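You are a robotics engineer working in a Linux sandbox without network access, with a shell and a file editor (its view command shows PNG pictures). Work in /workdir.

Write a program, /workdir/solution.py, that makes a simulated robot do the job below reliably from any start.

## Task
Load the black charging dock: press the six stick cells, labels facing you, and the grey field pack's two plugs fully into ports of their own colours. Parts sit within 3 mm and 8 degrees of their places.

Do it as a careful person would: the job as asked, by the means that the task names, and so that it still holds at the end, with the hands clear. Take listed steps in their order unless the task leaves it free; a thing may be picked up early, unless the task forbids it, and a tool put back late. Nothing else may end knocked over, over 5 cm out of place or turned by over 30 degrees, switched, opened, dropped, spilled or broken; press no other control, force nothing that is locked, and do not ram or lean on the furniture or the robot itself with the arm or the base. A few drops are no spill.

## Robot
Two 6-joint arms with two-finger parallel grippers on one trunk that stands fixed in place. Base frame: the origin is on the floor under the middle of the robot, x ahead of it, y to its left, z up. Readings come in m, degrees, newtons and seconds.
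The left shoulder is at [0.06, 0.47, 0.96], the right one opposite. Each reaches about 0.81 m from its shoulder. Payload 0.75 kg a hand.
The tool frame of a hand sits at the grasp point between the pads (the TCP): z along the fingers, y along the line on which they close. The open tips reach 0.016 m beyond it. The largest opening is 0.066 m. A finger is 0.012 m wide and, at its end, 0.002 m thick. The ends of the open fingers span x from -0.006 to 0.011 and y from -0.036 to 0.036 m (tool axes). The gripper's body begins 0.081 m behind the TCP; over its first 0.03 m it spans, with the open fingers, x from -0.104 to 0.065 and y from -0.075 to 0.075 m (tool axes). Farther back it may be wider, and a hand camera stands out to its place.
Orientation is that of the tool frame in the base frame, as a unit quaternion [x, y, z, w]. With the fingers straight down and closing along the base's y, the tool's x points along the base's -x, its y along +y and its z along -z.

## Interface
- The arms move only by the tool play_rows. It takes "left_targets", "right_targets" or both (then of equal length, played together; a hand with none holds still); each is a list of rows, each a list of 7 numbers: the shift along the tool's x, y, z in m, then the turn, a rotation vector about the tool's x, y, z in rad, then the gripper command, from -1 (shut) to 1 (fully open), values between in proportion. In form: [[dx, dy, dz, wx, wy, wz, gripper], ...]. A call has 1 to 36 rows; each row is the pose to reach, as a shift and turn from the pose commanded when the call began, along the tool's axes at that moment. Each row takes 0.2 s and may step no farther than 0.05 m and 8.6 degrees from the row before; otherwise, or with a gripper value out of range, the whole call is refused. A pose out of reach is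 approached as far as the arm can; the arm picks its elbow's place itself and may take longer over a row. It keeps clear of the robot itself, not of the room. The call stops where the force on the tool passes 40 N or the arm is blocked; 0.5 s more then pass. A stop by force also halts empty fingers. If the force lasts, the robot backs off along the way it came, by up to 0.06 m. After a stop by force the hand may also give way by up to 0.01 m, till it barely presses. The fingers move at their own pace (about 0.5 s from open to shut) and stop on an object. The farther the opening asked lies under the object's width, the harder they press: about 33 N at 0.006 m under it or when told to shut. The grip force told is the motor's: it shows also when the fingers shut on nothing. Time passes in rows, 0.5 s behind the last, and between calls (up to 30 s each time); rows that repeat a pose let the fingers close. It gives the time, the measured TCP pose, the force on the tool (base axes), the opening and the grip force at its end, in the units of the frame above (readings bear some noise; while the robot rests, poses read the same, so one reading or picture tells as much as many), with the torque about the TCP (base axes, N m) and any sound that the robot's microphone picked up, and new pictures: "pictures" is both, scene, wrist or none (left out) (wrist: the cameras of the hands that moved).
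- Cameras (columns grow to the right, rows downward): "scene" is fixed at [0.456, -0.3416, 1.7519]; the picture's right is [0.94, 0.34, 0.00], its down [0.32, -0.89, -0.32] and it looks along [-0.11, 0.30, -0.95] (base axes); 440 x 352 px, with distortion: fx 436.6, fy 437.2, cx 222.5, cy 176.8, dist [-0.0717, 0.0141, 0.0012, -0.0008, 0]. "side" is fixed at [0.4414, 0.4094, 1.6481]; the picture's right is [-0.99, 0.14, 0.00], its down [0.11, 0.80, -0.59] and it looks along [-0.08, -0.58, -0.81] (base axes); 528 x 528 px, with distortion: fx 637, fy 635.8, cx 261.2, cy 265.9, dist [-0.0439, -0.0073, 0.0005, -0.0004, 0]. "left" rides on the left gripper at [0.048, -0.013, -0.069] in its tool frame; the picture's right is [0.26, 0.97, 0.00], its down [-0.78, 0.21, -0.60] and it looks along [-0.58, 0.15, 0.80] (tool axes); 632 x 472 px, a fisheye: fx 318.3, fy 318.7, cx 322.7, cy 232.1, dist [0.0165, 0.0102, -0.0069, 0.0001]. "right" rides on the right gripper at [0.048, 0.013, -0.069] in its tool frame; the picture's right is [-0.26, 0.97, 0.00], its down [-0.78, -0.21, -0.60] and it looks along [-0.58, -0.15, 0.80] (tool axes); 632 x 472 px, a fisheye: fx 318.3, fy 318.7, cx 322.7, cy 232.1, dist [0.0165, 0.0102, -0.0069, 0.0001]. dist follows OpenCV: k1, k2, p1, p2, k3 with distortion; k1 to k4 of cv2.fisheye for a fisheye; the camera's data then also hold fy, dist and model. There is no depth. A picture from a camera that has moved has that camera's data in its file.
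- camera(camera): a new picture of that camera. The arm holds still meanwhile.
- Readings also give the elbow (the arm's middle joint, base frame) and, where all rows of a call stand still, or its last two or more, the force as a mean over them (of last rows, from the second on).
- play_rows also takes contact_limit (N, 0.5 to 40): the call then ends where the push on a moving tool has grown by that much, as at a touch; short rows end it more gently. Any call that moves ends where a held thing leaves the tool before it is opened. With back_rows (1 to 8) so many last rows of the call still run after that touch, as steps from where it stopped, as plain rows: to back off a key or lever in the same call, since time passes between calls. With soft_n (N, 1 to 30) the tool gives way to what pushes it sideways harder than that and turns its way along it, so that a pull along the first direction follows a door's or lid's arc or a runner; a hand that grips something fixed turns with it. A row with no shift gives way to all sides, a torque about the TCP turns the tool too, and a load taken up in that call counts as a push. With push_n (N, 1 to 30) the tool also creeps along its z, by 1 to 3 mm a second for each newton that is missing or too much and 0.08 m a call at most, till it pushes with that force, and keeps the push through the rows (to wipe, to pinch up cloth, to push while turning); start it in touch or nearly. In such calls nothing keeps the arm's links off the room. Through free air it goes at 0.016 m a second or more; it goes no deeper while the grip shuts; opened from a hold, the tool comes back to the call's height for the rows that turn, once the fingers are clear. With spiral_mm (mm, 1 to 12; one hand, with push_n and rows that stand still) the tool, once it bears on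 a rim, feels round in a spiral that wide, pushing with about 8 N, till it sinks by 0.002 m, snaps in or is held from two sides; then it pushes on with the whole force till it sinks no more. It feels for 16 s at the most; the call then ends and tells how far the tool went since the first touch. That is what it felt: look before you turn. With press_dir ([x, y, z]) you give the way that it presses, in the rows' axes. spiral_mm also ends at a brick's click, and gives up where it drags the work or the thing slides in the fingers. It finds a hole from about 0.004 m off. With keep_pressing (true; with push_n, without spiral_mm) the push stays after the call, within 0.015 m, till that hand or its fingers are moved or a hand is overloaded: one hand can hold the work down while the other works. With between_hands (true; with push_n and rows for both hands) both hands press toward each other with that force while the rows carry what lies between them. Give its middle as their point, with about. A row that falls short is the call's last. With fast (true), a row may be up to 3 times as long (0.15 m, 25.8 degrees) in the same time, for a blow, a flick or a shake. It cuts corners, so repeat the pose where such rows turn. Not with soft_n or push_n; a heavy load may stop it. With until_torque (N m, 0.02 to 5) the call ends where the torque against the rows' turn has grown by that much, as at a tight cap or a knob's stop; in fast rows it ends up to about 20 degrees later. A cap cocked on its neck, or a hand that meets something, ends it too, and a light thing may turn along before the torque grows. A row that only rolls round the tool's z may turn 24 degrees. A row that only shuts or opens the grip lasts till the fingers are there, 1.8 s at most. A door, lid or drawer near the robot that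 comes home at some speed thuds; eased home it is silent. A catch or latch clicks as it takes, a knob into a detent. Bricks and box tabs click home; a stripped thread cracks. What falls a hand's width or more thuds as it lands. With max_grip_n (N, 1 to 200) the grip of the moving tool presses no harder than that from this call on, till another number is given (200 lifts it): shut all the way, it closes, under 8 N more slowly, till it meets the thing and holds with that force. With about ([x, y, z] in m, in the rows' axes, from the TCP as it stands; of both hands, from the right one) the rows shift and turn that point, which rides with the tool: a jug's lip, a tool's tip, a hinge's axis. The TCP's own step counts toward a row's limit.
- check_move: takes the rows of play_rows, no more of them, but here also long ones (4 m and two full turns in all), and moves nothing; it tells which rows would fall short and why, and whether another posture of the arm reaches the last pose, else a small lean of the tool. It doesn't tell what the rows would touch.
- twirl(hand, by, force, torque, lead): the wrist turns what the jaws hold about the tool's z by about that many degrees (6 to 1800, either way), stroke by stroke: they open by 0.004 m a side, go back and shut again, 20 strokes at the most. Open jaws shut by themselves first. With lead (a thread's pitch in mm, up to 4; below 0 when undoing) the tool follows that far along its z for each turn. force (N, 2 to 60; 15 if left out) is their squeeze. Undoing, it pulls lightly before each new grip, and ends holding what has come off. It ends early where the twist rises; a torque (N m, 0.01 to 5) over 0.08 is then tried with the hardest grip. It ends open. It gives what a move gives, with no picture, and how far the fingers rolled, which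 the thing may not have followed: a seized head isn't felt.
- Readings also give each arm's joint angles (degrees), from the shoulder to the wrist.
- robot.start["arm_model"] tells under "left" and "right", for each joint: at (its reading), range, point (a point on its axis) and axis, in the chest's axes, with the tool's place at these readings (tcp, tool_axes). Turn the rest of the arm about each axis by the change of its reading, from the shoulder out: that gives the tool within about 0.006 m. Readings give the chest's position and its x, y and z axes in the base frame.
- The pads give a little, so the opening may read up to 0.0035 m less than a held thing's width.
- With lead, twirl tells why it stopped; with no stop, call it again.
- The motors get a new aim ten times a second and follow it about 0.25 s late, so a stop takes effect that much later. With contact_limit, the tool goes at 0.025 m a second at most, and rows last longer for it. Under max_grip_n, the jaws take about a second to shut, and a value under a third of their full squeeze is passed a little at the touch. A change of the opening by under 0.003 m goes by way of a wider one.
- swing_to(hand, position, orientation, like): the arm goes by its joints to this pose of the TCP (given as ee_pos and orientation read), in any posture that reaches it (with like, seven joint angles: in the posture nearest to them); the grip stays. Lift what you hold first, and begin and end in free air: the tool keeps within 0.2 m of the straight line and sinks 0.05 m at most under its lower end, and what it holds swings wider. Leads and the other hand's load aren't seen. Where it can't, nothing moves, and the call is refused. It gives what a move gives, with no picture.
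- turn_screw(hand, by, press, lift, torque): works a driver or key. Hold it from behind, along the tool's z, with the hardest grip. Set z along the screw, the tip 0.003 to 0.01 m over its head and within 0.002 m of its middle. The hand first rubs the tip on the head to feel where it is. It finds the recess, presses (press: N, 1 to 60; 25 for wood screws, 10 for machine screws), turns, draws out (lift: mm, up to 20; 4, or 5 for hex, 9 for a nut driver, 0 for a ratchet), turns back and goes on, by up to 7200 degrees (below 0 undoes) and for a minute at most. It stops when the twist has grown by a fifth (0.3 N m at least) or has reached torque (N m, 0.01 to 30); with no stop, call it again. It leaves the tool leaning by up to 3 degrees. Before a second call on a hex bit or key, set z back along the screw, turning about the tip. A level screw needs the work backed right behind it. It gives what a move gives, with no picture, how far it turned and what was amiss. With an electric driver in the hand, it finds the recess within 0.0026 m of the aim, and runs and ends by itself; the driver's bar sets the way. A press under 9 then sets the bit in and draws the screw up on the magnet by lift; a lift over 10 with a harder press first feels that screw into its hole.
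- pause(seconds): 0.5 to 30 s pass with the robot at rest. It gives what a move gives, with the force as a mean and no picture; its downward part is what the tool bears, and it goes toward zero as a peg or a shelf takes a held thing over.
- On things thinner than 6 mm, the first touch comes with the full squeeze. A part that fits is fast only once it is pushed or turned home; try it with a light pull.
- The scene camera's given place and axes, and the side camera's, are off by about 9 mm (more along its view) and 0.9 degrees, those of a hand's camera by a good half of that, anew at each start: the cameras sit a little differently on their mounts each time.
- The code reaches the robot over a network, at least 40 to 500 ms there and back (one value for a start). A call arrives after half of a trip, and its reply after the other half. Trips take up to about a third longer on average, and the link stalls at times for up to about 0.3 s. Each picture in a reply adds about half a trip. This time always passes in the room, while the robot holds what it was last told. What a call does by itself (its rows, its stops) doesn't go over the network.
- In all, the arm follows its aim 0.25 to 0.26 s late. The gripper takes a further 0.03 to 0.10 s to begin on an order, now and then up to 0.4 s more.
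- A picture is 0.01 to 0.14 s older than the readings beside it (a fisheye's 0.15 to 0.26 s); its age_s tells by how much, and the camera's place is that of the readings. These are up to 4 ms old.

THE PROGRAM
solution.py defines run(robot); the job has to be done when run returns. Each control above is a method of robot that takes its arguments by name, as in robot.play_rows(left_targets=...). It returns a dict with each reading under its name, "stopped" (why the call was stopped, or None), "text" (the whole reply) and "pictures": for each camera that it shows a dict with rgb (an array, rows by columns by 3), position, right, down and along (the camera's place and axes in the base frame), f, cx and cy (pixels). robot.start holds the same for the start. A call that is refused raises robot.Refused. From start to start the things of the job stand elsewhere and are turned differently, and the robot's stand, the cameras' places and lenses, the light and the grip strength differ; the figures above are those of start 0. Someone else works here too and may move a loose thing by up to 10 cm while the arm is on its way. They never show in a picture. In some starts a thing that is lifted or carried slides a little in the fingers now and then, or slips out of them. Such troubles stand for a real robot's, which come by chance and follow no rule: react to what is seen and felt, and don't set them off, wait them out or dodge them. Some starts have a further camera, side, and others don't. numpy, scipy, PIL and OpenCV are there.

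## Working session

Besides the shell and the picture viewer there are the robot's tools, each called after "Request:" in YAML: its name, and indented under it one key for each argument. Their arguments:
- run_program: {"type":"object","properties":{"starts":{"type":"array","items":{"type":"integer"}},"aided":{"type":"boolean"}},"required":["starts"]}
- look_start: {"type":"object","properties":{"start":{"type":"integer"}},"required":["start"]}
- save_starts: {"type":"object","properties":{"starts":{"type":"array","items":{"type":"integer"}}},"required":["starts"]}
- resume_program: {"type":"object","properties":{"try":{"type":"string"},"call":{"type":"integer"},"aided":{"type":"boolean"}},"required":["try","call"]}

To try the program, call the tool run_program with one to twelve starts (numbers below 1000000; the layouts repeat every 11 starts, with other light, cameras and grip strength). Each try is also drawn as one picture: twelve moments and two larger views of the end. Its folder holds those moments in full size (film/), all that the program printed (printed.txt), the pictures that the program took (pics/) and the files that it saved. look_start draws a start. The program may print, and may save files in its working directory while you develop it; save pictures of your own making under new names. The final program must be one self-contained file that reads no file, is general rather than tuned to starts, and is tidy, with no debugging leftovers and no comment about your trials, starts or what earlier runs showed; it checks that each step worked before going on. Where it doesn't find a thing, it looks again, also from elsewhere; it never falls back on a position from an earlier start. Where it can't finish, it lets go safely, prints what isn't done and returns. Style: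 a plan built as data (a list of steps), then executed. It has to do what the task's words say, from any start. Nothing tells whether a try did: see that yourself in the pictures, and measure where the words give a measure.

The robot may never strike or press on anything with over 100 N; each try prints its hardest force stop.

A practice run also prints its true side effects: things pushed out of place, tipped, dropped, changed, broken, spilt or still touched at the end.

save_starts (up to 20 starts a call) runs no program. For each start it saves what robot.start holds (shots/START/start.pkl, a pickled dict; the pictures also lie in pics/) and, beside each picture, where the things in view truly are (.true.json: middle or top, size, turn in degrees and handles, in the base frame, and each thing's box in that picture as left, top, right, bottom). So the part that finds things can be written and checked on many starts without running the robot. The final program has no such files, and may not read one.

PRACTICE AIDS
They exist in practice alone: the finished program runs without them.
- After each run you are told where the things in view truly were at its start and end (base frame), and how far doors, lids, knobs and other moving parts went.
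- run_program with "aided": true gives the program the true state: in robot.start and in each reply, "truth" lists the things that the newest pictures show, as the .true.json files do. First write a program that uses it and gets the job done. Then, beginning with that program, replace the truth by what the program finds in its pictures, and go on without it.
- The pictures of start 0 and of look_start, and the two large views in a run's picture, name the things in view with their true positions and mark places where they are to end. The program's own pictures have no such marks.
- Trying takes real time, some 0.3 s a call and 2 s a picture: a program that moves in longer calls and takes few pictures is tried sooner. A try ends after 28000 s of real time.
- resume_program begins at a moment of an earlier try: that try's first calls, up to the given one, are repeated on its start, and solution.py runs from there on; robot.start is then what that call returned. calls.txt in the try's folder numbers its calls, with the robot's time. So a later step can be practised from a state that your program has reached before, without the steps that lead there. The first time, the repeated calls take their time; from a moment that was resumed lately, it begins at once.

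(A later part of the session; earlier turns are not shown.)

```bash
cd /workdir && cat src/s0*.py src/s1*.py src/s2*.py
```

```text
"""Load the charging dock: six stick cells, then the field pack's two plugs.

Lengths are in millimetres.  The bench frame lies on the table under the dock's first port,
with y along the row of ports and z up.  A part's frame lies at the end of its nose, with z
along the part, y across its width and x through its thickness; a cell's label faces -x.
"""
import copy
import functools
import heapq
import itertools
from collections import namedtuple

import cv2
import numpy as np
from scipy.spatial import cKDTree
from scipy.spatial.transform import Rotation


class Setback(Exception):
    """A step did not work out."""


# ---------------------------------------------------------------- geometry

X, Y, Z = np.eye(3)


def frame(rotation=np.eye(3), place=(0, 0, 0)):
    pose = np.eye(4)
    pose[:3, :3], pose[:3, 3] = rotation, place
    return pose


def shift(x, y, z):
    return frame(place=(x, y, z))


def twist(vector):
    """The pose made of a rotation vector and a shift."""
    return frame(cv2.Rodrigues(np.array(vector[:3], float))[0], vector[3:])


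def untwist(pose):
    return np.r_[Rotation.from_matrix(pose[:3, :3]).as_rotvec(), pose[:3, 3]]


def spin(axis, degrees):
    return twist(np.r_[np.multiply(axis, np.radians(degrees)), 0, 0, 0])


def level(x, y, z, yaw):
    return twist((0, 0, yaw, x, y, z))


def tilted(heading, tilt):
    """A tool that points down, raised by tilt toward heading, with its camera on the low side."""
    return spin(Z, heading) @ spin(Y, 180 - tilt)


def inverse(pose):
    return frame(pose[:3, :3].T, -pose[:3, 3] @ pose[:3, :3])


def carry(pose, points):
    return np.asarray(points) @ pose[:3, :3].T + pose[:3, 3]


def unit(vectors):
    return vectors / (np.linalg.norm(vectors, axis=-1, keepdims=True) + 1e-12)


def nearest_rotation(matrix):
    u, _, vt = np.linalg.svd(matrix)
    return u @ vt


def lean_of(pose):
    return np.degrees(np.arccos(np.clip(pose[2, 2], -1, 1)))


def heading_of(pose):
    return np.degrees(np.arctan2(pose[1, 0] - pose[0, 1], pose[0, 0] + pose[1, 1]))


def grid(*axes):
    return np.stack(np.meshgrid(*axes, indexing='ij'), -1).reshape(-1, len(axes))


def span(low, high, step):
    return np.linspace(low, high, max(2, int(np.ceil((high - low) / step)) + 1))


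class Box(namedtuple('Box', 'pose low high')):
    def moved(self, pose):
        return Box(pose @ self.pose, self.low, self.high)

    def grown(self, margin):
        return Box(self.pose, np.subtract(self.low, margin), np.add(self.high, margin))

    def distance(self, points):
        local = carry(inverse(self.pose), points)
        out = np.maximum(self.low - local, local - self.high)
        return np.linalg.norm(np.maximum(out, 0), axis=1) + np.minimum(out.max(1), 0)

    def entry(self, eye, points):
        """What share of the way from the eye to each point lies before the box; inf for a miss."""
        start, ends = carry(inverse(self.pose), eye), carry(inverse(self.pose), points)
        rays = ends - start + 1e-9
        a, b = (self.low - start) / rays, (self.high - start) / rays
        enter, leave = np.minimum(a, b).max(1), np.maximum(a, b).min(1)
        return np.where((enter < leave) & (leave > 0), enter, np.inf)

    def skin(self, step):
        points = grid(*[span(a, b, step) for a, b in zip(self.low, self.high)])
        outer = (np.isclose(points, self.low) | np.isclose(points, self.high)).any(1)
        return carry(self.pose, points[outer])


def block(low, high):
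    return Box(np.eye(4), np.array(low, float), np.array(high, float))


def gaps(points, boxes, far=40.0):
    """The least distance from the points to each box, up to far."""
    found = []
    for box in boxes:
        middle = carry(box.pose, np.add(box.low, box.high) / 2)
        reach = np.abs(box.pose[:3, :3]) @ np.subtract(box.high, box.low) / 2 + far
        near = points[np.abs(points[:, 2] - middle[2]) < reach[2]]
        near = near[(np.abs(near[:, :2] - middle[:2]) < reach[:2]).all(1)]
        found.append(box.distance(near).min(initial=far))
    return np.array(found)


# ---------------------------------------------------------------- pictures and edge fitting

# An edge sample holds its point, tangent, outward direction, tone (the weights of red, green,
# blue and their maximum that are higher inside; all zero for any change of colour), two
# normals that must both face the camera, and the least cosine for the first of them.
POINT, TANGENT, OUTWARD, TONE = slice(0, 3), slice(3, 6), slice(6, 9), slice(9, 13)
FIRST, SECOND, SLANT = slice(13, 16), slice(16, 19), 19

ANY = np.zeros(4)
LIGHT = np.array([0.33, 0.34, 0.33, 0])
VIVID = np.array([0, 0, 0, 1.0])
WOOD = np.array([1.5, 0.8, -2.6, 0])
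YELLOW = np.array([0.6, 0.6, -1.2, 0])
HUE = {'red': np.array([1.2, -1.2, 0, 0]), 'blue': np.array([-1.2, 0, 1.2, 0])}


def edge(a, b, outward, tone, step, trim, first, second, slant):
    a, b = np.array(a, float), np.array(b, float)
    length = np.linalg.norm(b - a)
    if length < 2 * trim:
        return np.zeros((0, 20))
    along = span(trim, length - trim, step)
    rest = np.r_[unit(b - a), outward, tone, first, second, slant]
    return np.c_[a + np.outer(along, unit(b - a)), np.tile(rest, (len(along), 1))]


def marking(corners, normal, tone, step, trim):
    """The edges of a flat patch, its corners counter-clockwise about its normal."""
    corners = np.array(corners, float)
    return np.vstack([edge(a, b, unit(np.cross(b - a, normal)), tone, step, trim, normal, normal, 0.15)
                      for a, b in zip(corners, np.roll(corners, -1, 0))])


def ridge(a, b, one, other, tone, step, trim, crease):
    """The edge between two faces, wherever it shows as an outline or, if wanted, as a crease."""
    sights = [(one, -other), (other, -one)] + [(one, other)] * crease
    return np.vstack([edge(a, b, unit(one + other) if k < 2 else other - one, tone if k < 2 else ANY, step, trim, *normals, 0.0)
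                      for k, normals in enumerate(sights)])


def seam(corners, tone, step):
    """The line round a prism below which it has a tone."""
    return np.vstack([edge(a, b, Z, tone, step, 1.2, *[unit(np.cross(b - a, Z))] * 2, 0.2)
                      for a, b in zip(corners, np.roll(corners, -1, 0))])


def outline(thickness, width, z=0.0, bevel=0.0, key=None):
    """A level rectangle with bevelled corners; key is the bevel at its -y end."""
    x, y, key = thickness / 2, width / 2, bevel if key is None else key
    corners = [(x, y - bevel), (x - bevel, y), (bevel - x, y), (-x, y - bevel),
               (-x, key - y), (key - x, -y), (x - key, -y), (x, key - y)]
    return np.array([(*c, z) for c, d in zip(corners, corners[1:] + corners[:1]) if c != d])


def prism(base, height, tone, step, trim, parts=('sides', 'top', 'bottom'), creases=False):
    """The edges of an upright prism."""
    ends = np.roll(base, -1, 0)
    normals = unit(np.cross(ends - base, Z))
    found = []
    for a, b, normal, before in zip(base, ends, normals, np.roll(normals, 1, 0)):
        if 'sides' in parts:
            found.append(ridge(a, a + height * Z, normal, before, tone, step, trim, creases))
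        if 'top' in parts:
            found.append(ridge(a + height * Z, b + height * Z, normal, Z, tone, step, trim, creases))
        if 'bottom' in parts:
            found.append(ridge(a, b, normal, -Z, tone, step, trim, False))
    return np.vstack(found)


def moved_edges(pose, edges):
    edges = edges.copy()
    edges[:, POINT] = carry(pose, edges[:, POINT])
    for part in (TANGENT, OUTWARD, FIRST, SECOND):
        edges[:, part] = edges[:, part] @ pose[:3, :3].T
    return edges


def sample(image, pixels):
    flat = np.asarray(pixels, np.float32).reshape(-1, 2)
    padded = np.zeros((-(-max(len(flat), 1) // 1024) * 1024, 2), np.float32)
    padded[:len(flat)] = flat
    values = cv2.remap(image, padded.reshape(-1, 1024, 2), None, cv2.INTER_LINEAR,
                       borderMode=cv2.BORDER_REPLICATE)
    return values.reshape(len(padded), -1)[:len(flat)].reshape(*np.shape(pixels)[:-1], *image.shape[2:])


def contrast(inside, outside, tones):
    """How strongly pairs of colours differ in the way that the tones expect."""
    step = inside - outside
    signed = (step * tones).sum(-1)
    return np.where(tones.any(-1), signed, np.linalg.norm(step[..., :3], axis=-1) * 0.6)


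class View:
    """A picture with its lens, the camera's pose and a mask of what the hand hides."""

    def __init__(self, picture):
        rgb = picture['rgb'].astype(np.float32)
        self.image = np.dstack([rgb, rgb.max(2)])
        self.lens = {key: value for key, value in picture.items() if key != 'rgb'}
        axes = np.array([picture['right'], picture['down'], picture['along']], float).T
        self.pose = frame(nearest_rotation(axes), np.array(picture['position']) * 1000)
        self.rim = np.ones(rgb.shape[:2], np.uint8)
        self.rim[4:-4, 4:-4] = 0
        if picture.get('model') == 'fisheye':
            rows, columns = np.indices(self.rim.shape)
            self.rim[np.hypot(columns - picture['cx'], rows - picture['cy']) > 1.09 * picture['f']] = 1
        self.mask = self.rim.copy()

    def pixels(self, points):
        """Where points given in the camera's frame show."""
        lens = self.lens
        k = lens.get('dist', np.zeros(5))
        x, y, z = np.moveaxis(points, -1, 0)
        if lens.get('model') == 'fisheye':
            radius = np.hypot(x, y) + 1e-9
            angle = np.minimum(np.arctan2(radius, z), 1.5)
            s = angle ** 2
            gain = angle * (1 + s * (k[0] + s * (k[1] + s * (k[2] + s * k[3])))) / radius
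            u, v = x * gain, y * gain
        else:
            x, y = np.clip(np.array([x, y]) / np.maximum(z, 1), -1.2, 1.2)
            s = x * x + y * y
            gain = 1 + s * (k[0] + s * (k[1] + s * k[4]))
            u = x * gain + 2 * k[2] * x * y + k[3] * (s + 2 * x * x)
            v = y * gain + k[2] * (s + 2 * y * y) + 2 * k[3] * x * y
        return np.stack([lens['f'] * u + lens['cx'], lens.get('fy', lens['f']) * v + lens['cy']], -1)

    def project(self, points):
        return self.pixels(carry(inverse(self.pose), points))

    def shows(self, pixels):
        return sample(self.mask, pixels) == 0

    def cover(self, points):
        """Mask the hull of points given in the camera's frame."""
        hull = cv2.convexHull(np.round(self.pixels(points)).astype(np.int32))
        cv2.fillConvexPoly(self.mask, hull, 1)
        cv2.polylines(self.mask, [hull], True, 1, 5)

    def without(self, boxes):
        """A copy with these boxes masked."""
        view = copy.copy(self)
        view.mask = self.mask.copy()
        for box in boxes:
            view.cover(carry(inverse(self.pose), box.skin(15)))
        return view

    def visible(self, edges, pose):
        """The edges that show with their frame at pose in the camera's, their pixels and normals."""
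        seen = moved_edges(pose, edges)
        points = seen[:, POINT]
        pixels, back = self.pixels(points), unit(-points)
        tangents = self.pixels(points + 0.1 * seen[:, TANGENT]) - pixels
        normals = unit(tangents[:, ::-1] * (1, -1))
        outward = self.pixels(points + 0.1 * seen[:, OUTWARD]) - pixels
        normals *= np.sign((normals * outward).sum(1))[:, None]
        keep = (((back * seen[:, FIRST]).sum(1) > seen[:, SLANT]) & ((back * seen[:, SECOND]).sum(1) > 0)
                & self.shows(pixels))
        return edges[keep], pixels[keep], normals[keep]

    def match(self, edges, pose, radius):
        """Seek each visible edge across itself: points, pixels found, normals, and the number sought."""
        edges, pixels, normals = self.visible(edges, pose)
        offsets = np.arange(-radius - 1, radius + 1.01, 0.5)
        lines = pixels[:, None] + offsets[:, None] * normals[:, None]
        sideways = (normals[:, ::-1] * (1, -1))[:, None]
        profiles = sum(sample(self.image, lines + k * sideways) for k in (-1, 0, 1)) / 3
        slopes = contrast(profiles[:, :-2], profiles[:, 2:], edges[:, None, TONE])
        slopes /= profiles[..., 3].max(1, keepdims=True) + 15
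        peaks = (slopes[:, 1:-1] >= slopes[:, :-2]) & (slopes[:, 1:-1] >= slopes[:, 2:])
        worth = np.minimum(slopes[:, 1:-1], 0.25) * peaks * np.exp(-0.5 * (offsets[2:-2] / (radius + 0.5)) ** 2)
        rows, best = np.arange(len(edges)), worth.argmax(1) + 1
        a, b, c = (slopes[rows, best + k] for k in (-1, 0, 1))
        good = peaks[rows, best - 1] & (b > 0.045)
        found = offsets[best + 1] + 0.25 * (a - c) / np.minimum(a - 2 * b + c, -1e-6)
        return edges[good, POINT], (pixels + found[:, None] * normals)[good], normals[good], len(edges)


# A target ties edges to a view; place(x) is the pose of their frame in the camera's for the state x.
Target = namedtuple('Target', 'view edges place')
Fit = namedtuple('Fit', 'state spread hits sought')


def agreement(result):
    """The share of the edges sought that a fit found, marked down where they are few."""
    return result.hits.sum() / (result.sought.sum() + 8)


def slopes_of(function, x, spread):
    """The derivative of a function along the columns of spread."""
    here = function(x)
    return here, np.stack([(function(x + 0.01 * column) - here) * 100 for column in spread.T], -1)


def best_apart(scores, places, gap, count):
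    """The indices of the best scores whose places lie a gap apart."""
    order, kept = np.argsort(-scores), []
    while len(order) and len(kept) < count:
        kept.append(order[0])
        order = order[np.linalg.norm(places[order] - places[order[0]], axis=1) > gap]
    return kept


def search(targets, x, spread, count):
    """The states near x, within about three spreads, at which the edges agree best with the views."""
    seen = []
    for view, edges, place in targets:
        edges, _, normals = view.visible(edges, place(x))
        thin = slice(None, None, 1 + len(edges) // 150)
        seen += [(view, edges[thin], normals[thin], place)] * bool(len(edges))
    if sum(len(edges) for _, edges, _, _ in seen) < 12:
        return []
    pixels, slopes = slopes_of(lambda y: np.vstack([view.pixels(carry(place(y), edges[:, POINT]))
                                                    for view, edges, _, place in seen]), x, spread)
    _, sizes, ways = np.linalg.svd(slopes.reshape(-1, spread.shape[1]) / np.sqrt(len(pixels)), full_matrices=False)
    step, chance = 2.0, np.random.default_rng(0)
    while np.prod(2 * (3 * sizes // step) + 1) > 4000:
        step *= 1.1
    trials = grid(*[np.arange(-n, n + 1) * step / (size + 1e-9)
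                    for size, n in zip(sizes[:6], 3 * sizes // step)]) @ ways[:6]
    while True:
        scores, first, scale = -0.1 * (trials ** 2).sum(1), 0, max(step, 1.8)
        for view, edges, normals, _ in seen:
            image, rows = cv2.GaussianBlur(view.image, (0, 0), 0.45 * scale), slice(first, first + len(edges))
            spots = pixels[rows] + np.moveaxis(slopes[rows] @ trials.T, -1, 0)
            inside, outside = (sample(image, spots + k * scale * normals) for k in (-0.7, 0.7))
            brightness = np.maximum(inside[..., 3], outside[..., 3]) + 15
            scores += np.clip(contrast(inside, outside, edges[:, TONE]) / brightness, -0.3, 0.14 * scale ** 0.7).sum(1)
            first += len(edges)
        trials = trials[best_apart(scores, trials @ ways.T * sizes, 1.5 * scale, 12 if step > 1.5 else count)]
        if step <= 1.5:
            return [x + spread @ trial for trial in trials]
        step *= 0.6
        scatter = chance.normal(size=(80, len(sizes))) * np.minimum(0.7 * step / (sizes + 1e-9), 0.7) @ ways
        trials = (trials[:, None] + np.vstack([0 * ways[0], scatter])).reshape(-1, len(sizes))


def fit(targets, mean, spread, start, radii=(5, 3, 2, 2)):
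    """Fit a state to the edges, given its prior mean and the root of its covariance."""
    own = np.linalg.lstsq(spread, start - mean, rcond=None)[0]
    identity = np.eye(len(own))
    for radius in radii:
        matches = [view.match(edges, place(mean + spread @ own), radius) for view, edges, place in targets]

        def misses(x):
            return np.concatenate([((view.pixels(carry(place(x), points)) - found) * normals).sum(1)
                                   for (view, _, place), (points, found, normals, _) in zip(targets, matches)])

        miss, slopes = slopes_of(misses, mean + spread @ own, spread)
        for _ in range(5):
            weights = 0.3 / ((0.22 * radius) ** 2 + miss ** 2)
            normal = slopes.T @ (slopes * weights[:, None]) + identity
            change = -np.linalg.solve(normal, slopes.T @ (weights * miss) + own)
            own, miss = own + change, miss + slopes @ change
    close = np.split(np.abs(misses(mean + spread @ own)) < 0.9, np.cumsum([len(m[0]) for m in matches])[:-1])
    return Fit(mean + spread @ own, spread @ np.linalg.cholesky(np.linalg.inv(normal)),
               np.array([c.sum() for c in close]), np.array([m[3] for m in matches]))


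def track(targets, mean, spread, start=None, count=3, roam=None):
    """Search, then fit from the best few places and keep the fit that most edges agree with."""
    start = mean if start is None else start
    starts = [start] + search(targets, start, spread if roam is None else roam, count)
    return max((fit(targets, mean, spread, x) for x in starts), key=agreement)


def tints(image):
    """How much of each tint every pixel has, from 0 to 1; white is a little cooler than the table."""
    red, green, blue, top = np.moveaxis(image, -1, 0)
    total, light = top + 12, top / np.percentile(top, 80)
    redness, warmth = (red - np.maximum(green, blue)) / total, cv2.GaussianBlur((red - blue) / total, (0, 0), 0.8)
    table = np.nonzero(light[:240] > 0.6)
    coolness = np.median(warmth[table]) - warmth
    return {'white': np.clip(np.minimum(coolness - 0.01, 0.2 - coolness) / 0.05, 0, 1) * np.clip(light * 8 - 2, 0, 1),
            'rosy': np.clip((redness - np.median(redness[table]) - 0.08) / 0.12, 0, 1),
            'red': np.clip((redness - 0.2) / 0.2, 0, 1),
            'blue': np.clip(((blue - 0.7 * red - 0.3 * green) / total - 0.22) / 0.2, 0, 1),
            'yellow': np.clip(((np.minimum(red, 1.2 * green) - blue) / total - 0.42) / 0.15, 0, 1),
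            'wood': np.clip(((np.minimum(red, 1.25 * green) - blue) / total - 0.15) / 0.12, 0, 1),
            'bright': np.clip(light * 2.5 - 0.9, 0, 1),
            'dark': np.clip(3 - light * 7, 0, 1) * np.clip(2 - (top - image[..., :3].min(-1)) / total * 6, 0, 1)}


def find(view, probes, centre, reach, lifts, step=2.5, yaws=range(-30, 31, 2)):
    """Where a level pattern of (point, tint, weight) probes fits a view best: score, x, y, z, yaw."""
    maps = tints(view.image)
    maps['coloured'] = np.maximum(maps['red'], maps['blue'])
    border = int(max(np.hypot(*point[:2]) for point, _, _ in probes) / step) + 2
    xs, ys = (c + step * np.arange(-int(r / step) - border, int(r / step) + border + 1)
              for c, r in zip(centre, reach))
    size = len(xs) - 2 * border, len(ys) - 2 * border
    best = (-np.inf,)
    for lift in lifts:
        layers = {}
        for z, tint in {(point[2], tint) for point, tint, _ in probes}:
            pixels = view.project(grid(xs, ys, [centre[2] + lift + z])).reshape(len(xs), len(ys), 2)
            layers[z, tint] = np.where(view.shows(pixels), sample(maps[tint], pixels), np.float32(0.3))
        for yaw in np.radians(yaws):
            score = np.zeros(size, np.float32)
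            spots = carry(level(0, 0, 0, yaw), [point for point, _, _ in probes])
            for (i, j, _), (point, tint, weight) in zip(border + np.round(spots / step).astype(int), probes):
                score += weight * layers[point[2], tint][i:i + size[0], j:j + size[1]]
            score = cv2.GaussianBlur(score, (0, 0), 0.8)
            i, j = np.unravel_index(score.argmax(), size)
            best = max(best, (score[i, j], xs[i + border], ys[j + border], centre[2] + lift, yaw))
    return best[0] / sum(weight for _, _, weight in probes if weight > 0), np.array(best[1:])


# ---------------------------------------------------------------- shapes of the things

DECK = 23.3                     # height of the dock's and of the rack's top
PORT_PITCH, SLOT_PITCH = 24.0, 32.0
POWER_Y, BALANCE_Y = 150.0, 180.0
SOCKET_HEIGHT = 8.0
SLOT_FLOOR = 4.0
DOCK = block((-31.8, -15.3, 0), (19.2, 194.6, DECK))
SOCKET = block((-4.2, POWER_Y - 8, DECK), (4.2, POWER_Y + 8, DECK + SOCKET_HEIGHT))
RACK = block((-16, -18, 0), (16, 245.5, DECK))
CELL = block((-3.3, -5.8, 0), (3.3, 5.8, 68))
G = dict(ct=6.8, cw=11.4, bev=1.3, top=68., tip=7., collar=14.5, tw=7., tt=4., lw=9.05, l0=29.6, l1=61.5, kt=6.5, kw=11.5,
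         sy=149.8, sw=15.8, st=8.3, sh=8.1, sk=2.55, sx=0.,
         pnt=6.1, pnw=13.6, pnk=1.6, pnl=7.5, pbt=8., pbw=15.5, pbk=2.2, pbz=21.1, pct=7.2, pcw=14.2, pcz=27.4, pr=1.7,
         bnt=3.8, bnw=10., bnl=6.8, bbt=7.6, bbw=14.6, bbz=21.8, br=0.95, lx=40.1, ly=16.8, kx=67.1, ky=21.1, kz=27.)
POWER_PLUG = block((-4, -7.8, 0), (4, 7.8, 28))
BALANCE_PLUG = block((-3.8, -7.3, 0), (3.8, 7.3, 22))
PACK = block((-22, -68, 0), (22, 68, 28))


def footprint(box):
    (x0, y0, _), (x1, y1, _) = box.low, box.high
    return np.array([(x1, y0, 0), (x1, y1, 0), (x0, y1, 0), (x0, y0, 0)])


def dock_edges():
    found = [prism(footprint(DOCK), DECK, -LIGHT, 9, 7, ('top', 'bottom')),
             prism(outline(G['st'], G['sw'], DECK, 0, G['sk']) + (G['sx'], G['sy'], 0), G['sh'], YELLOW, 4, 1.2)]
    ports = [(i * PORT_PITCH, (16.4, 19.3), (4.7, 7.9)) for i in range(6)] + [(BALANCE_Y, (16.6, 19.8), (4.6, 10.7))]
    for y, pad, hole in ports:
        found += [marking(outline(*pad, DECK) + y * Y, Z, VIVID, 4, 3.3),
                  marking(outline(*hole, DECK) + y * Y, Z, -VIVID, 4, 1.7)]
    return np.vstack(found)


def rack_edges():
    return np.vstack([prism(footprint(RACK), DECK, WOOD, 9, 4, ('top', 'bottom')),
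                      marking(outline(6.9, 14.1, DECK) + 196 * Y, Z, -LIGHT, 4, 1.7),
                      marking(outline(4.5, 10.5, DECK) + 230 * Y, Z, -LIGHT, 4, 1.7)])


def cell_edges(colour):
    face, w = -G['ct'] / 2, G['lw'] / 2
    label = [(face, w, G['l0']), (face, -w, G['l0']), (face, -w, G['l1']), (face, w, G['l1'])]
    return np.vstack([marking(label, -X, np.array([0, 1.0, 0, 0]), 2, 1.2),
                      seam(outline(G['kt'], G['kw'], G['collar']), -HUE[colour], 1.5),
                      prism(outline(G['ct'], G['cw'], G['collar'], G['bev']), G['top'] - G['collar'], ANY, 3, 1.5, ('sides', 'top')),
                      prism(outline(G['kt'], G['kw'], G['tip']), G['collar'] - G['tip'], -LIGHT, 1.5, 1.2, ('sides', 'bottom')),
                      prism(outline(G['tt'], G['tw']), G['tip'] - 2, ANY, 1.5, 1.0, ('sides', 'bottom'))])


def lead_edges(radius, z, tone):
    return prism(outline(2 * radius, 2 * radius, z, 0.6 * radius), 4.5, tone, 1.2, 1.0, ('sides',))


def power_plug_edges():
    body = outline(G['pbt'], G['pbw'], G['pnl'], 0, G['pbk'])
    return np.vstack([prism(outline(G['pnt'], G['pnw'], 0, 0, G['pnk']), G['pnl'] - 1, YELLOW, 1.2, 0.8, ('sides', 'bottom')),
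                      prism(body, G['pbz'] - G['pnl'], YELLOW, 1.5, 1.0, ('sides',)),
                      seam(outline(G['pct'], G['pcw'], G['pbz']), YELLOW, 2),
                      prism(outline(G['pct'], G['pcw'], G['pbz'], 0.6), G['pcz'] - G['pbz'], -LIGHT, 2.5, 1.2, ('sides', 'top')),
                      lead_edges(G['pr'], G['pcz'] + 3, -LIGHT)])


def balance_plug_edges():
    return np.vstack([prism(outline(G['bnt'], G['bnw']), G['bnl'] - 2, ANY, 1.2, 0.8, ('sides', 'bottom')),
                      prism(outline(G['bbt'], G['bbw'], G['bnl']), G['bbz'] - G['bnl'], ANY, 1.8, 1.2, creases=True),
                      lead_edges(G['br'], G['bbz'], HUE['red'])])


def pack_edges():
    return np.vstack([prism(outline(2 * G['ky'], 2 * G['kx']), G['kz'], ANY, 6, 3),
                      marking(outline(2 * G['ly'], 2 * G['lx'], G['kz']), Z, -LIGHT, 6, 2)])


# A shape has its edges, its box, the grasps that suit it as (height of the pinch, its depth along
# the fingers, tilts, cost), and probes along its axis as (tint, weight, heights), the first a sure one.
Shape = namedtuple('Shape', 'edges box pinches probes')
LYING = (55, 62, 70, 90, 110)
SHAPES = {colour: Shape(cell_edges(colour), CELL, [(50, 7, range(30, 61, 5), 0), (60, 10, (35, 40, 45, 50), 0.7), (58, 15.5, LYING, 1.5)],
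                        [(colour, 1, (22, 18, 26, 64)), (colour, 0.4, (35, 45, 55)), (colour, -1, (9, 75)), ('dark', 1, (10,))])
          for colour in HUE}
SHAPES['yellow'] = Shape(power_plug_edges(), POWER_PLUG, [(18, 10, range(0, 56, 5), 0), (18, 15, (35, 45) + LYING, 1.5)],
                         [('yellow', 1, (12, 3, 7, 17)), ('dark', 1, (23, 26, 31)), ('yellow', -0.7, (-6, 26)), ('red', -1, (26, 32))])
SHAPES['white'] = Shape(balance_plug_edges(), BALANCE_PLUG, [(17, 10, range(0, 56, 5), 0), (17, 15, (35, 45) + LYING, 1.5)],
                        [('rosy', 1, (23, 25, 28)), ('white', 1, (19, 17, 13, 9)), ('rosy', -1, (20, 18)), ('white', -0.5, (-8,))])

# A site on the dock, the rack or the table takes parts of the named kinds at the listed turns.
# A part's nose is over its rim at the height clear above the seat, and can only pass the height
# catch if it is in the hole.  On the table a part lies flat, with its nose toward heading.
Site = namedtuple('Site', 'name on place takes turns clear catch heading', defaults=(0, 0, None))
PLUG_SITES = [Site('the yellow port', 'dock', (0, POWER_Y - 0.2, DECK + 1.8), ('yellow',), (0,), 6.3, 6.3),
              Site('the white port', 'dock', (0, BALANCE_Y, DECK - 6.1), ('white',), (0, 180), 6.1, 6.1),
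              Site('the wide spare slot', 'rack', (0, 196, DECK - 5.3), ('yellow',), (0, 180), 5.3, 5.3),
              Site('the narrow spare slot', 'rack', (0, 230, DECK - 5.7), ('white',), (0, 180), 5.7, 5.7)]
TABLE_SITES = [Site('the table', 'table', (x, y, 6.5), kinds, (0, 180), heading=heading) for x in (-185, -76)
               for kinds, y, heading in ((tuple(HUE), 110, 90), (tuple(HUE), 40, -90), (('yellow',), 190, -90),
                                         (('yellow',), 215, 30), (('white',), 190, -90), (('white',), 215, 30))]


def dock_probes():
    ports = [i * PORT_PITCH for i in range(6)]
    return ([((x, y, DECK), 'coloured', 1.0) for x in (-5.5, 5.5) for y in ports]
            + [((x, y, DECK), 'bright', -0.4) for x in (-29, 15) for y in range(0, 181, 30)]
            + [((0, y, DECK), 'coloured', -1.0) for y in (-24, 138, BALANCE_Y)]
            + [((x, BALANCE_Y, DECK), 'bright', 1.0) for x in (-5.5, 5.5)]
            + [((0, POWER_Y, DECK + 8), 'yellow', 1.0)])


def rack_probes():
    return ([((0, i * SLOT_PITCH, z), 'coloured', 1.0) for i in range(6) for z in (27, 69)]
            + [((0, i * SLOT_PITCH, 69), 'coloured', -1.0) for i in (-1, 6)]
            + [((x, y, DECK), 'wood', 0.25) for x in (-12, 12) for y in range(-12, 241, 36)]
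            + [((x, y, DECK), 'coloured', -0.2) for x in (-12, 12) for y in (208, 240)])


def pack_probes():
    return ([((x, y, 28), 'dark', 1.0) for x in (-14, 0, 14) for y in (-38, 38)]
            + [((x, y, 28), 'dark', 0.5) for x in (-15, 15) for y in (-20, 0, 20)]
            + [((x, y, 28), 'yellow', 0.7) for x in (-6, 6) for y in range(-28, 29, 8)]
            + [((x, y, 28), tint, -0.5) for x in (-14, 0, 14) for y in (-62, -50, 50, 62) for tint in ('dark', 'wood', 'coloured')])


# The hand, in the tool's frame.  A finger is given by sections: z, least and greatest x, and
# the distances of its inner and outer side from the grip's face.
FINGER = np.array([(16, -1.2, 8.3, 0, 3), (-20, -13.7, 15.8, 3, 17.5), (-40, -20.6, 22, 5, 35), (-81, -30, 30, 5, 40)])
PALM = [block((-104, -75, -111), (65, 75, -81)), block((30, -30, -90), (65, 30, -52)), block((-70, -50, -240), (45, 50, -111))]
EYE = np.array([47.65, 0, -69.5])  # about where the camera is
PALM_POINTS = np.vstack([box.skin(step) for box, step in zip(PALM, (6.5, 6.5, 20))])


def finger_points(width, side, step):
    depths = span(FINGER[-1, 0], FINGER[0, 0], step)
    sections = np.array([np.interp(depths, FINGER[::-1, 0], FINGER[::-1, k]) for k in range(1, 5)]).T
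    return np.vstack([block((x0, width / 2 + y0, z), (x1, width / 2 + y1, z)).skin(step if z > -30 else 2 * step)
                      for z, (x0, x1, y0, y1) in zip(depths, sections)]) * (1, side, 1)


@functools.lru_cache(maxsize=None)
def hand_points(width):
    return np.vstack([PALM_POINTS] + [finger_points(width, side, 2.5) for side in (-1, 1)])


@functools.lru_cache(maxsize=None)
def hand_tree(width):
    return cKDTree(hand_points(width))


def finger_edges(width):
    found = []
    for side in (-1, 1):
        for a, b, outward in (((8.3, 0, 16), (-1.2, 0, 16), Z), ((-1.2, 0, 16), (-20.6, 5.1, -40), -X),
                              ((8.3, 3, 16), (15.8, 17.5, -20), X + 0.3 * Y)):
            a, b = (np.add((a, b), width / 2 * Y)) * (1, side, 1)
            found.append(edge(a, b, outward * (1, side, 1), -LIGHT, 2.5, 2, -Z, -Z, 0.0))
    return np.vstack(found)


def hand_camera(name):
    """The pose of a hand's camera in its tool's frame, as built."""
    s = 1 if name == 'left' else -1
    axes = [(0.256 * s, 0.9667, 0), (-0.776, 0.2056 * s, -0.5964), (-0.5765, 0.1527 * s, 0.8027)]
    return frame(nearest_rotation(np.array(axes).T), (47.65, -12.6 * s, -69.5))
```

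```bash
cd /workdir && cat src/s3*.py src/s4*.py
```

```text
# ---------------------------------------------------------------- the arms

class Linkage:
    """One arm's joints: waist, shoulder, elbow, forearm roll, wrist bend and wrist roll."""

    LOW = np.radians([-170, -100, 17, -170, 10, -170])
    HIGH = np.radians([170, 67, 170, 170, 122, 170])

    def __init__(self, model, chest):
        points = (np.array(model['point'] + [model['tcp']]) + chest) * 1000
        self.shoulder, elbow, wrist, tcp = points[[1, 3, 5, 7]]
        self.upper, self.fore, self.hand = np.linalg.norm([elbow - self.shoulder, wrist - elbow, tcp - wrist], axis=1)
        ahead = unit((wrist - self.shoulder) * (1, 1, 0))
        rise = elbow - self.shoulder
        self.crook = np.arctan2(rise @ ahead, rise[2]) - np.radians(model['at'][1])

    def pose(self, q):
        waist, shoulder, elbow, roll, bend, turn = q
        pitches = np.array([shoulder + self.crook, shoulder + elbow])
        out, up = np.array([np.sin(pitches), np.cos(pitches)]) @ (self.upper, self.fore)
        pose = level(*self.shoulder, waist) @ twist((0, shoulder + elbow, 0, out, 0, up))
        return pose @ level(0, 0, 0, roll) @ twist((0, bend, 0, 0, 0, 0)) @ level(0, 0, self.hand, turn)

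    def joints(self, pose):
        """The joint angles for a tool pose; out of reach, the elbow comes out straight."""
        x, y, up = carry(pose, (0, 0, -self.hand)) - self.shoulder
        out, waist = np.hypot(x, y), np.arctan2(y, x)
        fold = np.arccos(np.clip((out ** 2 + up ** 2 - self.upper ** 2 - self.fore ** 2)
                                 / (2 * self.upper * self.fore), -1, 1))
        pitch = np.arctan2(out, up) - np.arctan2(self.fore * np.sin(fold), self.upper + self.fore * np.cos(fold))
        r = (level(0, 0, 0, waist) @ twist((0, pitch + fold, 0, 0, 0, 0)))[:3, :3].T @ pose[:3, :3]
        return np.array([waist, pitch - self.crook, fold + self.crook, np.arctan2(r[1, 2], r[0, 2]),
                         np.arccos(np.clip(r[2, 2], -1, 1)), np.arctan2(r[2, 1], -r[2, 0])])

    def slack(self, q):
        """Degrees to the nearest joint limit."""
        return np.degrees(np.minimum(q - self.LOW, self.HIGH - q).min())


class Calibration:
    """A Kalman filter for where the bench, the rack, the tools and their cameras truly are."""

    BENCH, RACK = slice(0, 4), slice(4, 8)
    OFFSETS = {'left': slice(8, 14), 'right': slice(26, 32)}
    PLAY = {'left': slice(14, 20), 'right': slice(32, 38)}
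    MOUNT = {'left': slice(20, 26), 'right': slice(38, 44)}
    PLAY_SIZE = np.radians([0.1, 0.15, 0.15, 0.3, 0.3, 0.3])

    def __init__(self):
        arm = np.r_[np.radians([1.3, 1.3, 1.3, 2.3, 2.3, 2.3]), self.PLAY_SIZE, np.radians([0.6] * 3), [4.5] * 3]
        self.state = np.zeros(44)
        self.covariance = np.diag(np.r_[14, 14, 16, 0.04, 4, 4, 0.3, 0.03, arm, arm] ** 2)

    def loosen(self, name, travel):
        """Forget the joints' play as an arm travels."""
        keep, part = np.ones(44), self.PLAY[name]
        keep[part] = 0.8 * np.exp(-travel / 0.5)
        self.state *= keep
        self.covariance *= np.outer(keep, keep)
        self.covariance[part, part] += np.diag((1 - keep[part] ** 2) * self.PLAY_SIZE ** 2)

    def expect(self, measure):
        """The mean of a function of the state and the root of its covariance."""
        mean, slopes = slopes_of(measure, self.state, np.linalg.cholesky(self.covariance))
        return mean, np.linalg.cholesky(slopes @ slopes.T)

    def absorb(self, measure, result):
        """Take over a fit whose prior came from expect."""
        root = np.linalg.cholesky(self.covariance)
        for _ in range(3):
            mean, slopes = slopes_of(measure, self.state, root)
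            back = np.linalg.pinv(slopes)
            self.state = self.state + root @ back @ (result.state - mean)
        kept = root @ np.c_[np.eye(44) - back @ slopes, back @ result.spread]
        self.covariance = kept @ kept.T


class Hand:
    """An arm with its gripper and camera; poses are true ones, in the bench frame."""

    # Reading minus command of a joint at rest is SAG, less DRAG times the way it last moved.
    SAG = np.radians([0.0, 1.3, 0.4, 0.25, 0.05, 0.0])
    DRAG = np.radians([0.12, 1.15, 0.2, 0.0, 0.05, 0.15])
    STIFFNESS = np.array([175e3, 135e3, 300e3, 40e3, 120e3, 5e3])       # N mm for a radian
    WIDEST = 66.0

    def __init__(self, robot, name, calibration):
        self.robot, self.name, self.calibration = robot, name, calibration
        self.linkage = Linkage(robot.start['arm_model'][name], np.array(robot.start['chest position']))
        self.built_camera = hand_camera(name)
        self.heard = False
        self.read(robot.start)
        self.aim, self.way, self.looked = self.q.copy(), np.zeros(6), self.q.copy()
        self.opening, self.part, self.pad, self.in_step = self.WIDEST, None, None, False

    def read(self, reply):
        turn = Rotation.from_quat(reply[self.name + '_orientation']).as_matrix()
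        self.q = self.linkage.joints(frame(turn, np.array(reply[self.name + '_ee_pos']) * 1000))
        self.width = reply[self.name + '_width'] * 1000
        self.reply = reply
        self.heard |= 'snap' in reply['text'] or 'click' in reply['text']

    def errors(self, state):
        return state[Calibration.OFFSETS[self.name]] + state[Calibration.PLAY[self.name]]

    def tool(self, q=None, state=None):
        state = self.calibration.state if state is None else state
        q = self.q if q is None else q
        return inverse(level(*state[Calibration.BENCH])) @ self.linkage.pose(q + self.errors(state))

    def mount(self, state=None):
        state = self.calibration.state if state is None else state
        return self.built_camera @ twist(state[Calibration.MOUNT[self.name]])

    def joints(self, pose):
        state = self.calibration.state
        return self.linkage.joints(level(*state[Calibration.BENCH]) @ pose) - self.errors(state)

    def slack(self, pose):
        """How far a pose is inside the arm's range, in degrees; negative if it is outside."""
        return self.linkage.slack(self.joints(pose))

    def raised(self, q, height):
        """These joint angles with the shoulder drawn back until the tool is that high."""
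        q = q.copy()
        while self.tool(q)[2, 3] < height and q[1] > -1:
            q[1] -= 0.01
        return q

    def straightened(self, path):
        """A path of joint angles, bent so that the tool keeps to the line between its ends."""
        path = path.copy()
        for q, goal in zip(path, np.linspace(*(self.tool(q)[:3, 3] for q in path[[0, -1]]), len(path))):
            for _ in range(3):
                here, slopes = slopes_of(lambda y: self.tool(y)[:3, 3], q, np.eye(6)[:, :3])
                q[:3] += np.clip(np.linalg.solve(slopes, goal - here), -0.3, 0.3)
        return path

    def levers(self, point):
        """How a point of the tool moves with each joint, and how far each is strained by a force there."""
        _, slopes = slopes_of(lambda q: carry(self.tool(q), point), self.q, np.eye(6))
        return slopes, (slopes / self.STIFFNESS).T

    def picture(self):
        view = View(self.robot.camera(camera=self.name)['pictures'][self.name])
        view.pose, view.q = self.tool() @ self.mount(), self.q
        return view

    def cover_fingers(self, view):
        for side in (-1, 1):
            view.cover(carry(inverse(self.mount()), finger_points(self.width, side, 12)))

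    def swing(self, q):
        """Go by the joints, in free air; afterwards the commanded pose is known exactly."""
        pose = self.linkage.pose(q)
        self.read(self.robot.swing_to(hand=self.name, position=(pose[:3, 3] / 1000).tolist(),
                                      orientation=Rotation.from_matrix(pose[:3, :3]).as_quat().tolist()))
        self.aim, self.in_step = q.copy(), not self.reply['stopped']

    def play(self, aims, pace=28.0, **options):
        """Command these joint angles in turn, at pace mm a row; False if the robot stopped."""
        path = [self.aim]
        for aim in aims:
            change = np.abs(aim - path[-1])
            travel = np.linalg.norm((self.linkage.pose(aim) - self.linkage.pose(path[-1]))[:3, 3])
            count = int(max(travel / pace, np.degrees(change.sum()) / 8, change[:3].sum() * 800 / 48)) + 1
            path += list(np.linspace(path[-1], aim, count + 1)[1:])
        grip = float(np.clip(2 * self.opening / self.WIDEST - 1, -1, 1))
        for first in range(1, len(path), 36):
            back = inverse(self.linkage.pose(self.aim))
            steps = [untwist(back @ self.linkage.pose(q)) for q in path[first:first + 36]]
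            rows = [[*(step[3:] / 1000).tolist(), *step[:3].tolist(), grip] for step in steps]
            self.read(self.robot.play_rows(**{self.name + '_targets': rows}, **options))
            self.aim = path[first + len(rows) - 1]
            if self.reply['stopped']:
                self.aim, self.in_step = self.q - self.SAG, False
                return False
        return True

    def go(self, goals, pace=28.0, **options):
        """Move through joint angles, taking up each joint's friction before it has to move."""
        aims, q = [], self.q
        for goal in goals:
            way = np.where(np.abs(goal - q) > np.radians(0.15), np.sign(goal - q), self.way)
            lag = self.SAG - way * self.DRAG
            if way[1] != self.way[1]:
                aims += [q - lag] * 2
            aims.append(goal - lag)
            q, self.way = goal, way
        return self.play(aims + aims[-1:], pace, **options)

    def glide(self, poses, pace=10.0, **options):
        """Move the tool along straight lines through these poses."""
        goals, start = [], self.tool()
        for pose in poses:
            change = untwist(inverse(start) @ pose)
            count = int(np.linalg.norm(change[3:]) / 15) + 1
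            goals += [self.joints(start @ twist(change * k / count)) for k in range(1, count + 1)]
            start = pose
        return self.go(goals, pace, **options)

    def steer(self, point, target, rounds=4):
        """Bend the wrist until a point of the tool will pass through target as the shoulder moves.

        The wrist trembles, so its lag is averaged.  Returns the shoulder's turn left to go.
        """
        lags, free = [], [1, 3, 4]
        for _ in range(rounds):
            lags.append(self.q - self.aim)
            change = np.zeros(6)
            for _ in range(2):
                here, slopes = slopes_of(lambda q: carry(self.tool(q), point),
                                         self.aim + np.mean(lags, 0) + change, 0.01 * np.eye(6)[:, free])
                change[free] += 0.01 * np.linalg.solve(slopes.T @ slopes + 0.01 * np.eye(3), slopes.T @ (target - here))
            self.play([self.aim + np.clip(change, -0.03, 0.03) * (0, 0, 0, 1, 1, 0)])
        return change[1]

    def grip(self, opening, **options):
        self.opening = opening
        self.play([self.aim] * 4, **options)

    def load(self):
        """The pose of the held part."""
        return self.tool() @ self.mount() @ self.part.grasp

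    def nose(self):
        """Where the held part's nose is in the tool's frame."""
        return (self.mount() @ self.part.grasp)[:3, 3]

    def squared(self, grasp):
        """A grasp with the part's faces flat on the pads and midway between them."""
        held = self.mount() @ grasp
        pinch = carry(inverse(held), self.pad) * Z
        normal = max(*held[:3, :2].T, *-held[:3, :2].T, key=lambda axis: axis[1])
        turn = twist(np.r_[np.cross(normal, Y), 0, 0, 0])[:3, :3] @ held[:3, :3]
        return inverse(self.mount()) @ frame(turn, carry(held, pinch) * (1, 0, 1) - turn @ pinch)

    def carrying_to(self, pose):
        """The tool pose that brings the held part to a pose."""
        return pose @ inverse(self.mount() @ self.part.grasp)


# ---------------------------------------------------------------- what is known of the bench

OVER_LEADS = 105        # a tool this high passes over the plugs' leads


class Part:
    """A cell or a plug.  Held, grasp is its pose in the hand camera's frame; else pose is its place."""

    def __init__(self, kind, pose=None, site=None, turn=0):
        self.kind, self.pose, self.site, self.turn, self.grasp = kind, pose, site, turn, None
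        self.name = kind + (' cell' if kind in HUE else ' plug')
        self.last_seen, self.failures, self.leads = None, [], {}
        self.edges, self.box, self.pinches, self.probes = SHAPES[kind]

    def lose(self, near):
        self.pose, self.site, self.grasp, self.last_seen = None, None, None, near

    def racked(self):
        return self.site is not None and self.site.on == 'rack'

    def docked(self):
        return self.site is not None and self.site.on == 'dock'


class Bench:
    """The two hands, the dock, the rack and the loose parts."""

    DOCK_EDGES, RACK_EDGES = dock_edges(), rack_edges()
    # Beside and behind the work area other things stand, so the hands keep high there.
    UNSEEN = [block((-170, -700, 0), (600, -135, 155)), block((110, -700, 0), (600, 900, 155))]

    def __init__(self, robot):
        self.robot, self.calibration = robot, Calibration()
        self.hands = [Hand(robot, name, self.calibration) for name in ('right', 'left')]
        self.cells, self.plugs, self.sites, self.views = [], [Part('yellow'), Part('white')], list(PLUG_SITES), []
        self.rack_found, self.pack, self.busy = False, None, None

    def rack(self):
        return level(*self.calibration.state[Calibration.RACK])

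    def seat(self, site, turn):
        lie = np.eye(4) if site.heading is None else spin(Z, site.heading) @ spin(Y, -90)
        return (self.rack() if site.on == 'rack' else np.eye(4)) @ shift(*site.place) @ lie @ spin(Z, turn)

    def standing(self):
        return [part for part in self.cells + self.plugs if part.pose is not None and part.grasp is None]

    def free_spots(self, part):
        """The sites and turns at which a part could be put, ports first."""
        taken = {other.site for other in self.standing() if other is not part}
        return [(site, turn) for site in sorted(self.sites, key=lambda site: site.on)
                if part.kind in site.takes and site not in taken for turn in site.turns]

    def boxes(self, but=None):
        fixed = [DOCK, SOCKET] + [RACK.moved(self.rack())] * self.rack_found
        fixed += [] if self.pack is None else [PACK.moved(self.pack)]
        return fixed + [part.box.moved(part.pose) for part in self.standing() if part is not but]

    def ground(self):
        """The table and the keep-out zones; the table steps down before a part that lies below its top."""
        lows = [carry(part.pose, part.box.skin(30)) for part in self.cells + self.plugs if part.pose is not None]
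        lows = [points for points in lows if points[:, 2].min() < -6]
        step = max((points[:, 0].mean() + 28 for points in lows), default=-900)
        depth = min((points[:, 2].min() for points in lows), default=0)
        return self.UNSEEN + [block((step, -900, -200), (900, 900, 0)), block((-900, -900, -200), (900, 900, depth))]

    def unhidden(self, view, edges, pose, boxes):
        points = carry(pose, edges[:, POINT])
        hidden = np.zeros(len(edges), bool)
        for box in boxes:
            hidden |= box.entry(view.pose[:3, 3], points) < 1
        return edges[~hidden]

    def lock(self, hand, view):
        """Fit a hand's picture to the dock and the rack, and learn from it; False if it fails."""
        self.calibration.loosen(hand.name, np.abs(view.q - hand.looked).max())
        hand.looked = view.q
        guess = view.pose = hand.tool(view.q) @ hand.mount()

        def measure(state):
            return np.r_[untwist(inverse(guess) @ hand.tool(view.q, state) @ hand.mount(state)), state[Calibration.RACK]]

        parts = [part.box.grown(1).moved(part.pose) for part in self.standing()]
        targets = [Target(view, self.unhidden(view, self.DOCK_EDGES, np.eye(4), parts + [SOCKET.grown(-1.5)]),
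                          lambda x: inverse(guess @ twist(x[:6])))]
        if self.rack_found:
            targets.append(Target(view, self.unhidden(view, self.RACK_EDGES, self.rack(), parts + [DOCK]),
                                  lambda x: inverse(guess @ twist(x[:6])) @ level(*x[6:])))
            for cell in self.cells:
                if cell.racked():
                    seat = inverse(self.rack()) @ cell.pose
                    others = [box.grown(0.5) for box in self.boxes(but=cell)]
                    targets.append(Target(view, self.unhidden(view, cell.edges, cell.pose, others)[::2],
                                          lambda x, seat=seat: inverse(guess @ twist(x[:6])) @ level(*x[6:]) @ seat))
        mean, spread = self.calibration.expect(measure)
        result = track(targets, mean, spread)
        if np.linalg.norm(spread[3:6]) > 9 or agreement(result) < 0.6:
            _, place = find(view, dock_probes(), (0, 0, 0), (70, 70), (-24, -12, 0, 12, 24))
            fitted = guess @ twist(result.state[:6])
            rivals = [inverse(level(*place)) @ guess] + [shift(0, k * PORT_PITCH, 0) @ fitted for k in (-1, 1)]
            result = max([result] + [track(targets, mean, spread, np.r_[untwist(inverse(guess) @ pose), mean[6:]],
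                                           3, 0.3 * spread) for pose in rivals], key=agreement)
        view.result, view.targets = result, targets
        if agreement(result) < 0.55:
            return False
        before = self.rack()
        self.calibration.absorb(measure, result)
        for part in self.standing():
            if part.racked():
                part.pose = self.rack() @ inverse(before) @ part.pose
        view.pose = guess @ twist(result.state[:6])
        return True

    def fit_fingers(self, hand, views):
        """Find how the camera sits on its hand from the open fingers' outline."""
        view = copy.copy(views[0])
        view.image, view.mask = np.max([v.image for v in views], 0), view.rim

        def measure(state):
            return state[Calibration.MOUNT[hand.name]]

        target = Target(view, finger_edges(hand.width), lambda x: inverse(hand.built_camera @ twist(x)))
        result = track([target], *self.calibration.expect(measure), count=4)
        view.result, view.targets = result, [target]
        hand.finger_view = view
        if result.hits[0] < 0.45 * result.sought[0]:
            return False
        self.calibration.absorb(measure, result)
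        return True

    def viewpoint(self, hand, target, heading, lean, distance):
        """A reachable tool pose that sees a point as nearly as asked, and how far off that is."""
        options = grid([0, -15, 15, -30, 30, -50, 50, -75, 75, -105, 105], [0, 10, -10, 20, -20, 30], [1, 1.1, 1.25, 1.5, 1.9, 2.4, 3])
        costs = np.abs(options[:, 0]) / 30 + np.abs(options[:, 1]) / 15 + 3 * np.log(options[:, 2])
        for cost, turn, more, farther in sorted(zip(costs, *options.T)):
            sight = tilted(heading + turn, lean + more)
            pose = sight @ spin(Y, 12)
            pose[:3, 3] = target - distance * farther * sight[:3, 2] - pose[:3, :3] @ hand.mount()[:3, 3]
            if lean + more < 72 and pose[2, 3] > OVER_LEADS - 8 and hand.slack(pose) > 8 and self.clearance(hand, pose) > 25:
                return cost, pose
        return np.inf, None

    def clearance(self, hand, pose, opening=None, load=None, but=None):
        """The least distance from a hand at a tool pose, and from its load, to anything else."""
        points = hand_points(round(max(hand.width, hand.opening) if opening is None else opening))
        if hand.part and opening is None:
            load, but = hand.part.box.moved(hand.mount() @ hand.part.grasp), hand.part
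        points = carry(pose, points if load is None else np.vstack([points, load.skin(4)]))
        return gaps(points, self.boxes(but) + self.ground()).min()

    def route(self, hand, ends):
        """The lowest clear path between two postures; a plug is carried straight, to spare its lead."""
        tied = hand.part in self.plugs
        leads = [lead for plug, lead in hand.part.leads.items() if plug is not hand.part] if tied else []

        def room(q):
            nears = [hand_tree(round(hand.width)).query(carry(inverse(hand.tool(q)), lead), distance_upper_bound=15)[0].min()
                     for lead in leads]
            return np.array([self.clearance(hand, hand.tool(q)), min(nears + [15])])

        wanted = np.min([(22, 12)] + [room(q) - 1.5 for q in ends], 0)
        far = np.linalg.norm((hand.tool(ends[1]) - hand.tool(ends[0]))[:2, 3]) > 25
        heights = [far * (45 if tied else 65 if hand.part else OVER_LEADS)] + [65] * tied + [90 if hand.part else 120, 135, 160, 190, 225, 270]
        for pair in sorted(itertools.product(heights, heights), key=sum) if tied else zip(heights, heights):
            first, last = map(hand.raised, ends, pair)
            path = np.linspace(first, last, int(np.abs(last - first).max() / 0.05) + 2)
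            path = hand.straightened(path) if tied else path
            if all(hand.linkage.slack(q) > 2 or not tied for q in path) and all((room(q) >= wanted).all() for q in path):
                return path if tied else path[[0, -1]]
        return first, last

    def travel(self, hand, pose):
        """Lift by the shoulder as far as needed, move over and come down to a pose."""
        if self.busy not in (None, hand):
            self.park(self.busy)
        self.busy, goal = hand, hand.joints(pose)
        first, *between, last = self.route(hand, (hand.q, goal))
        if not hand.in_step:
            hand.go([hand.raised(first, 110 if hand.part in self.plugs else 170)])
            hand.swing(hand.q - hand.SAG)
        above = hand.raised(last, pose[2, 3] + 8)
        if not hand.go([first, first, *between, above, above, goal]):
            raise Setback(f'the {hand.name} arm was stopped: {hand.reply["stopped"]}')

    def park(self, hand):
        side = np.sign(hand.linkage.shoulder[1])
        rest = shift(*hand.linkage.shoulder + (215, -50 * side, 190)) @ tilted(0, 0)
        rest = inverse(level(*self.calibration.state[Calibration.BENCH])) @ rest
        if np.linalg.norm((rest - hand.tool())[:3, 3]) > 50:
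            self.travel(hand, rest)
        self.busy = None

    def look(self, hand):
        """Take a picture with a hand's camera, follow its load and lock on to the bench."""
        view = hand.picture()
        hand.cover_fingers(view)
        view.holds = bool(hand.part) and self.follow_load(hand, view)
        view.locked = self.lock(hand, view)
        return view

    def follow_load(self, hand, view):
        """Find how the held part lies in the fingers; it may have slid or swung between them."""
        part, pinch = hand.part, inverse(hand.mount()) @ shift(*hand.pad)
        grasp = hand.squared(part.grasp)
        others = [other.box.grown(1.5).moved(other.pose) for other in self.standing()]
        target = Target(view, self.unhidden(view, part.edges, hand.load(), others),
                        lambda x: pinch @ twist(x) @ inverse(pinch) @ grasp)
        result = track([target], np.zeros(6), np.diag([0.015, 0.035, 0.015, 0.9, 0.4, 0.9]), count=2)
        if agreement(result) < 0.62:
            slid = max((track([target], np.array([0, swing, 0, 0, 0, 0]), np.diag([0.03, 0.15, 0.03, 4, 0.6, 4]))
                        for swing in np.radians([0, -20, 20, -40, 40])), key=lambda found: found.hits[0])
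            result = slid if slid.hits[0] > 1.25 * result.hits[0] + 3 and agreement(slid) > 0.55 else result
        view.load = (part.edges, target.place(result.state), result, view.mask.copy())
        found = agreement(result) > 0.4 and hand.width > 3.5
        if found:
            part.grasp = target.place(result.state)
        view.cover(carry(part.grasp, part.box.skin(12)))
        return found

    def refit(self, part, views, pose, spread, count=2, pivot=15):
        """Fit a standing part near a pose: the pose found and the share of its edges that agree."""
        boxes = [box.grown(0.3) for box in self.boxes(but=part)]
        middle = shift(0, 0, pivot)
        aim_error = 0.003 if len(views) > 1 else 1e-5
        targets = [Target(view, self.unhidden(view, part.edges, pose, boxes),
                          lambda x, k=k, seen=inverse(view.pose) @ pose @ middle:
                          twist((*x[6 + 2 * k:8 + 2 * k], 0, 0, 0, 0)) @ seen @ twist(x[:6]) @ inverse(middle))
                   for k, view in enumerate(views)]
        spread = np.diag(np.r_[spread, [aim_error] * 2 * len(views)])
        result = track(targets, np.zeros(len(spread)), spread, count=count, roam=spread[:, :6])
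        self.last = targets, result
        return pose @ middle @ twist(result.state[:6]) @ inverse(middle), agreement(result)
```

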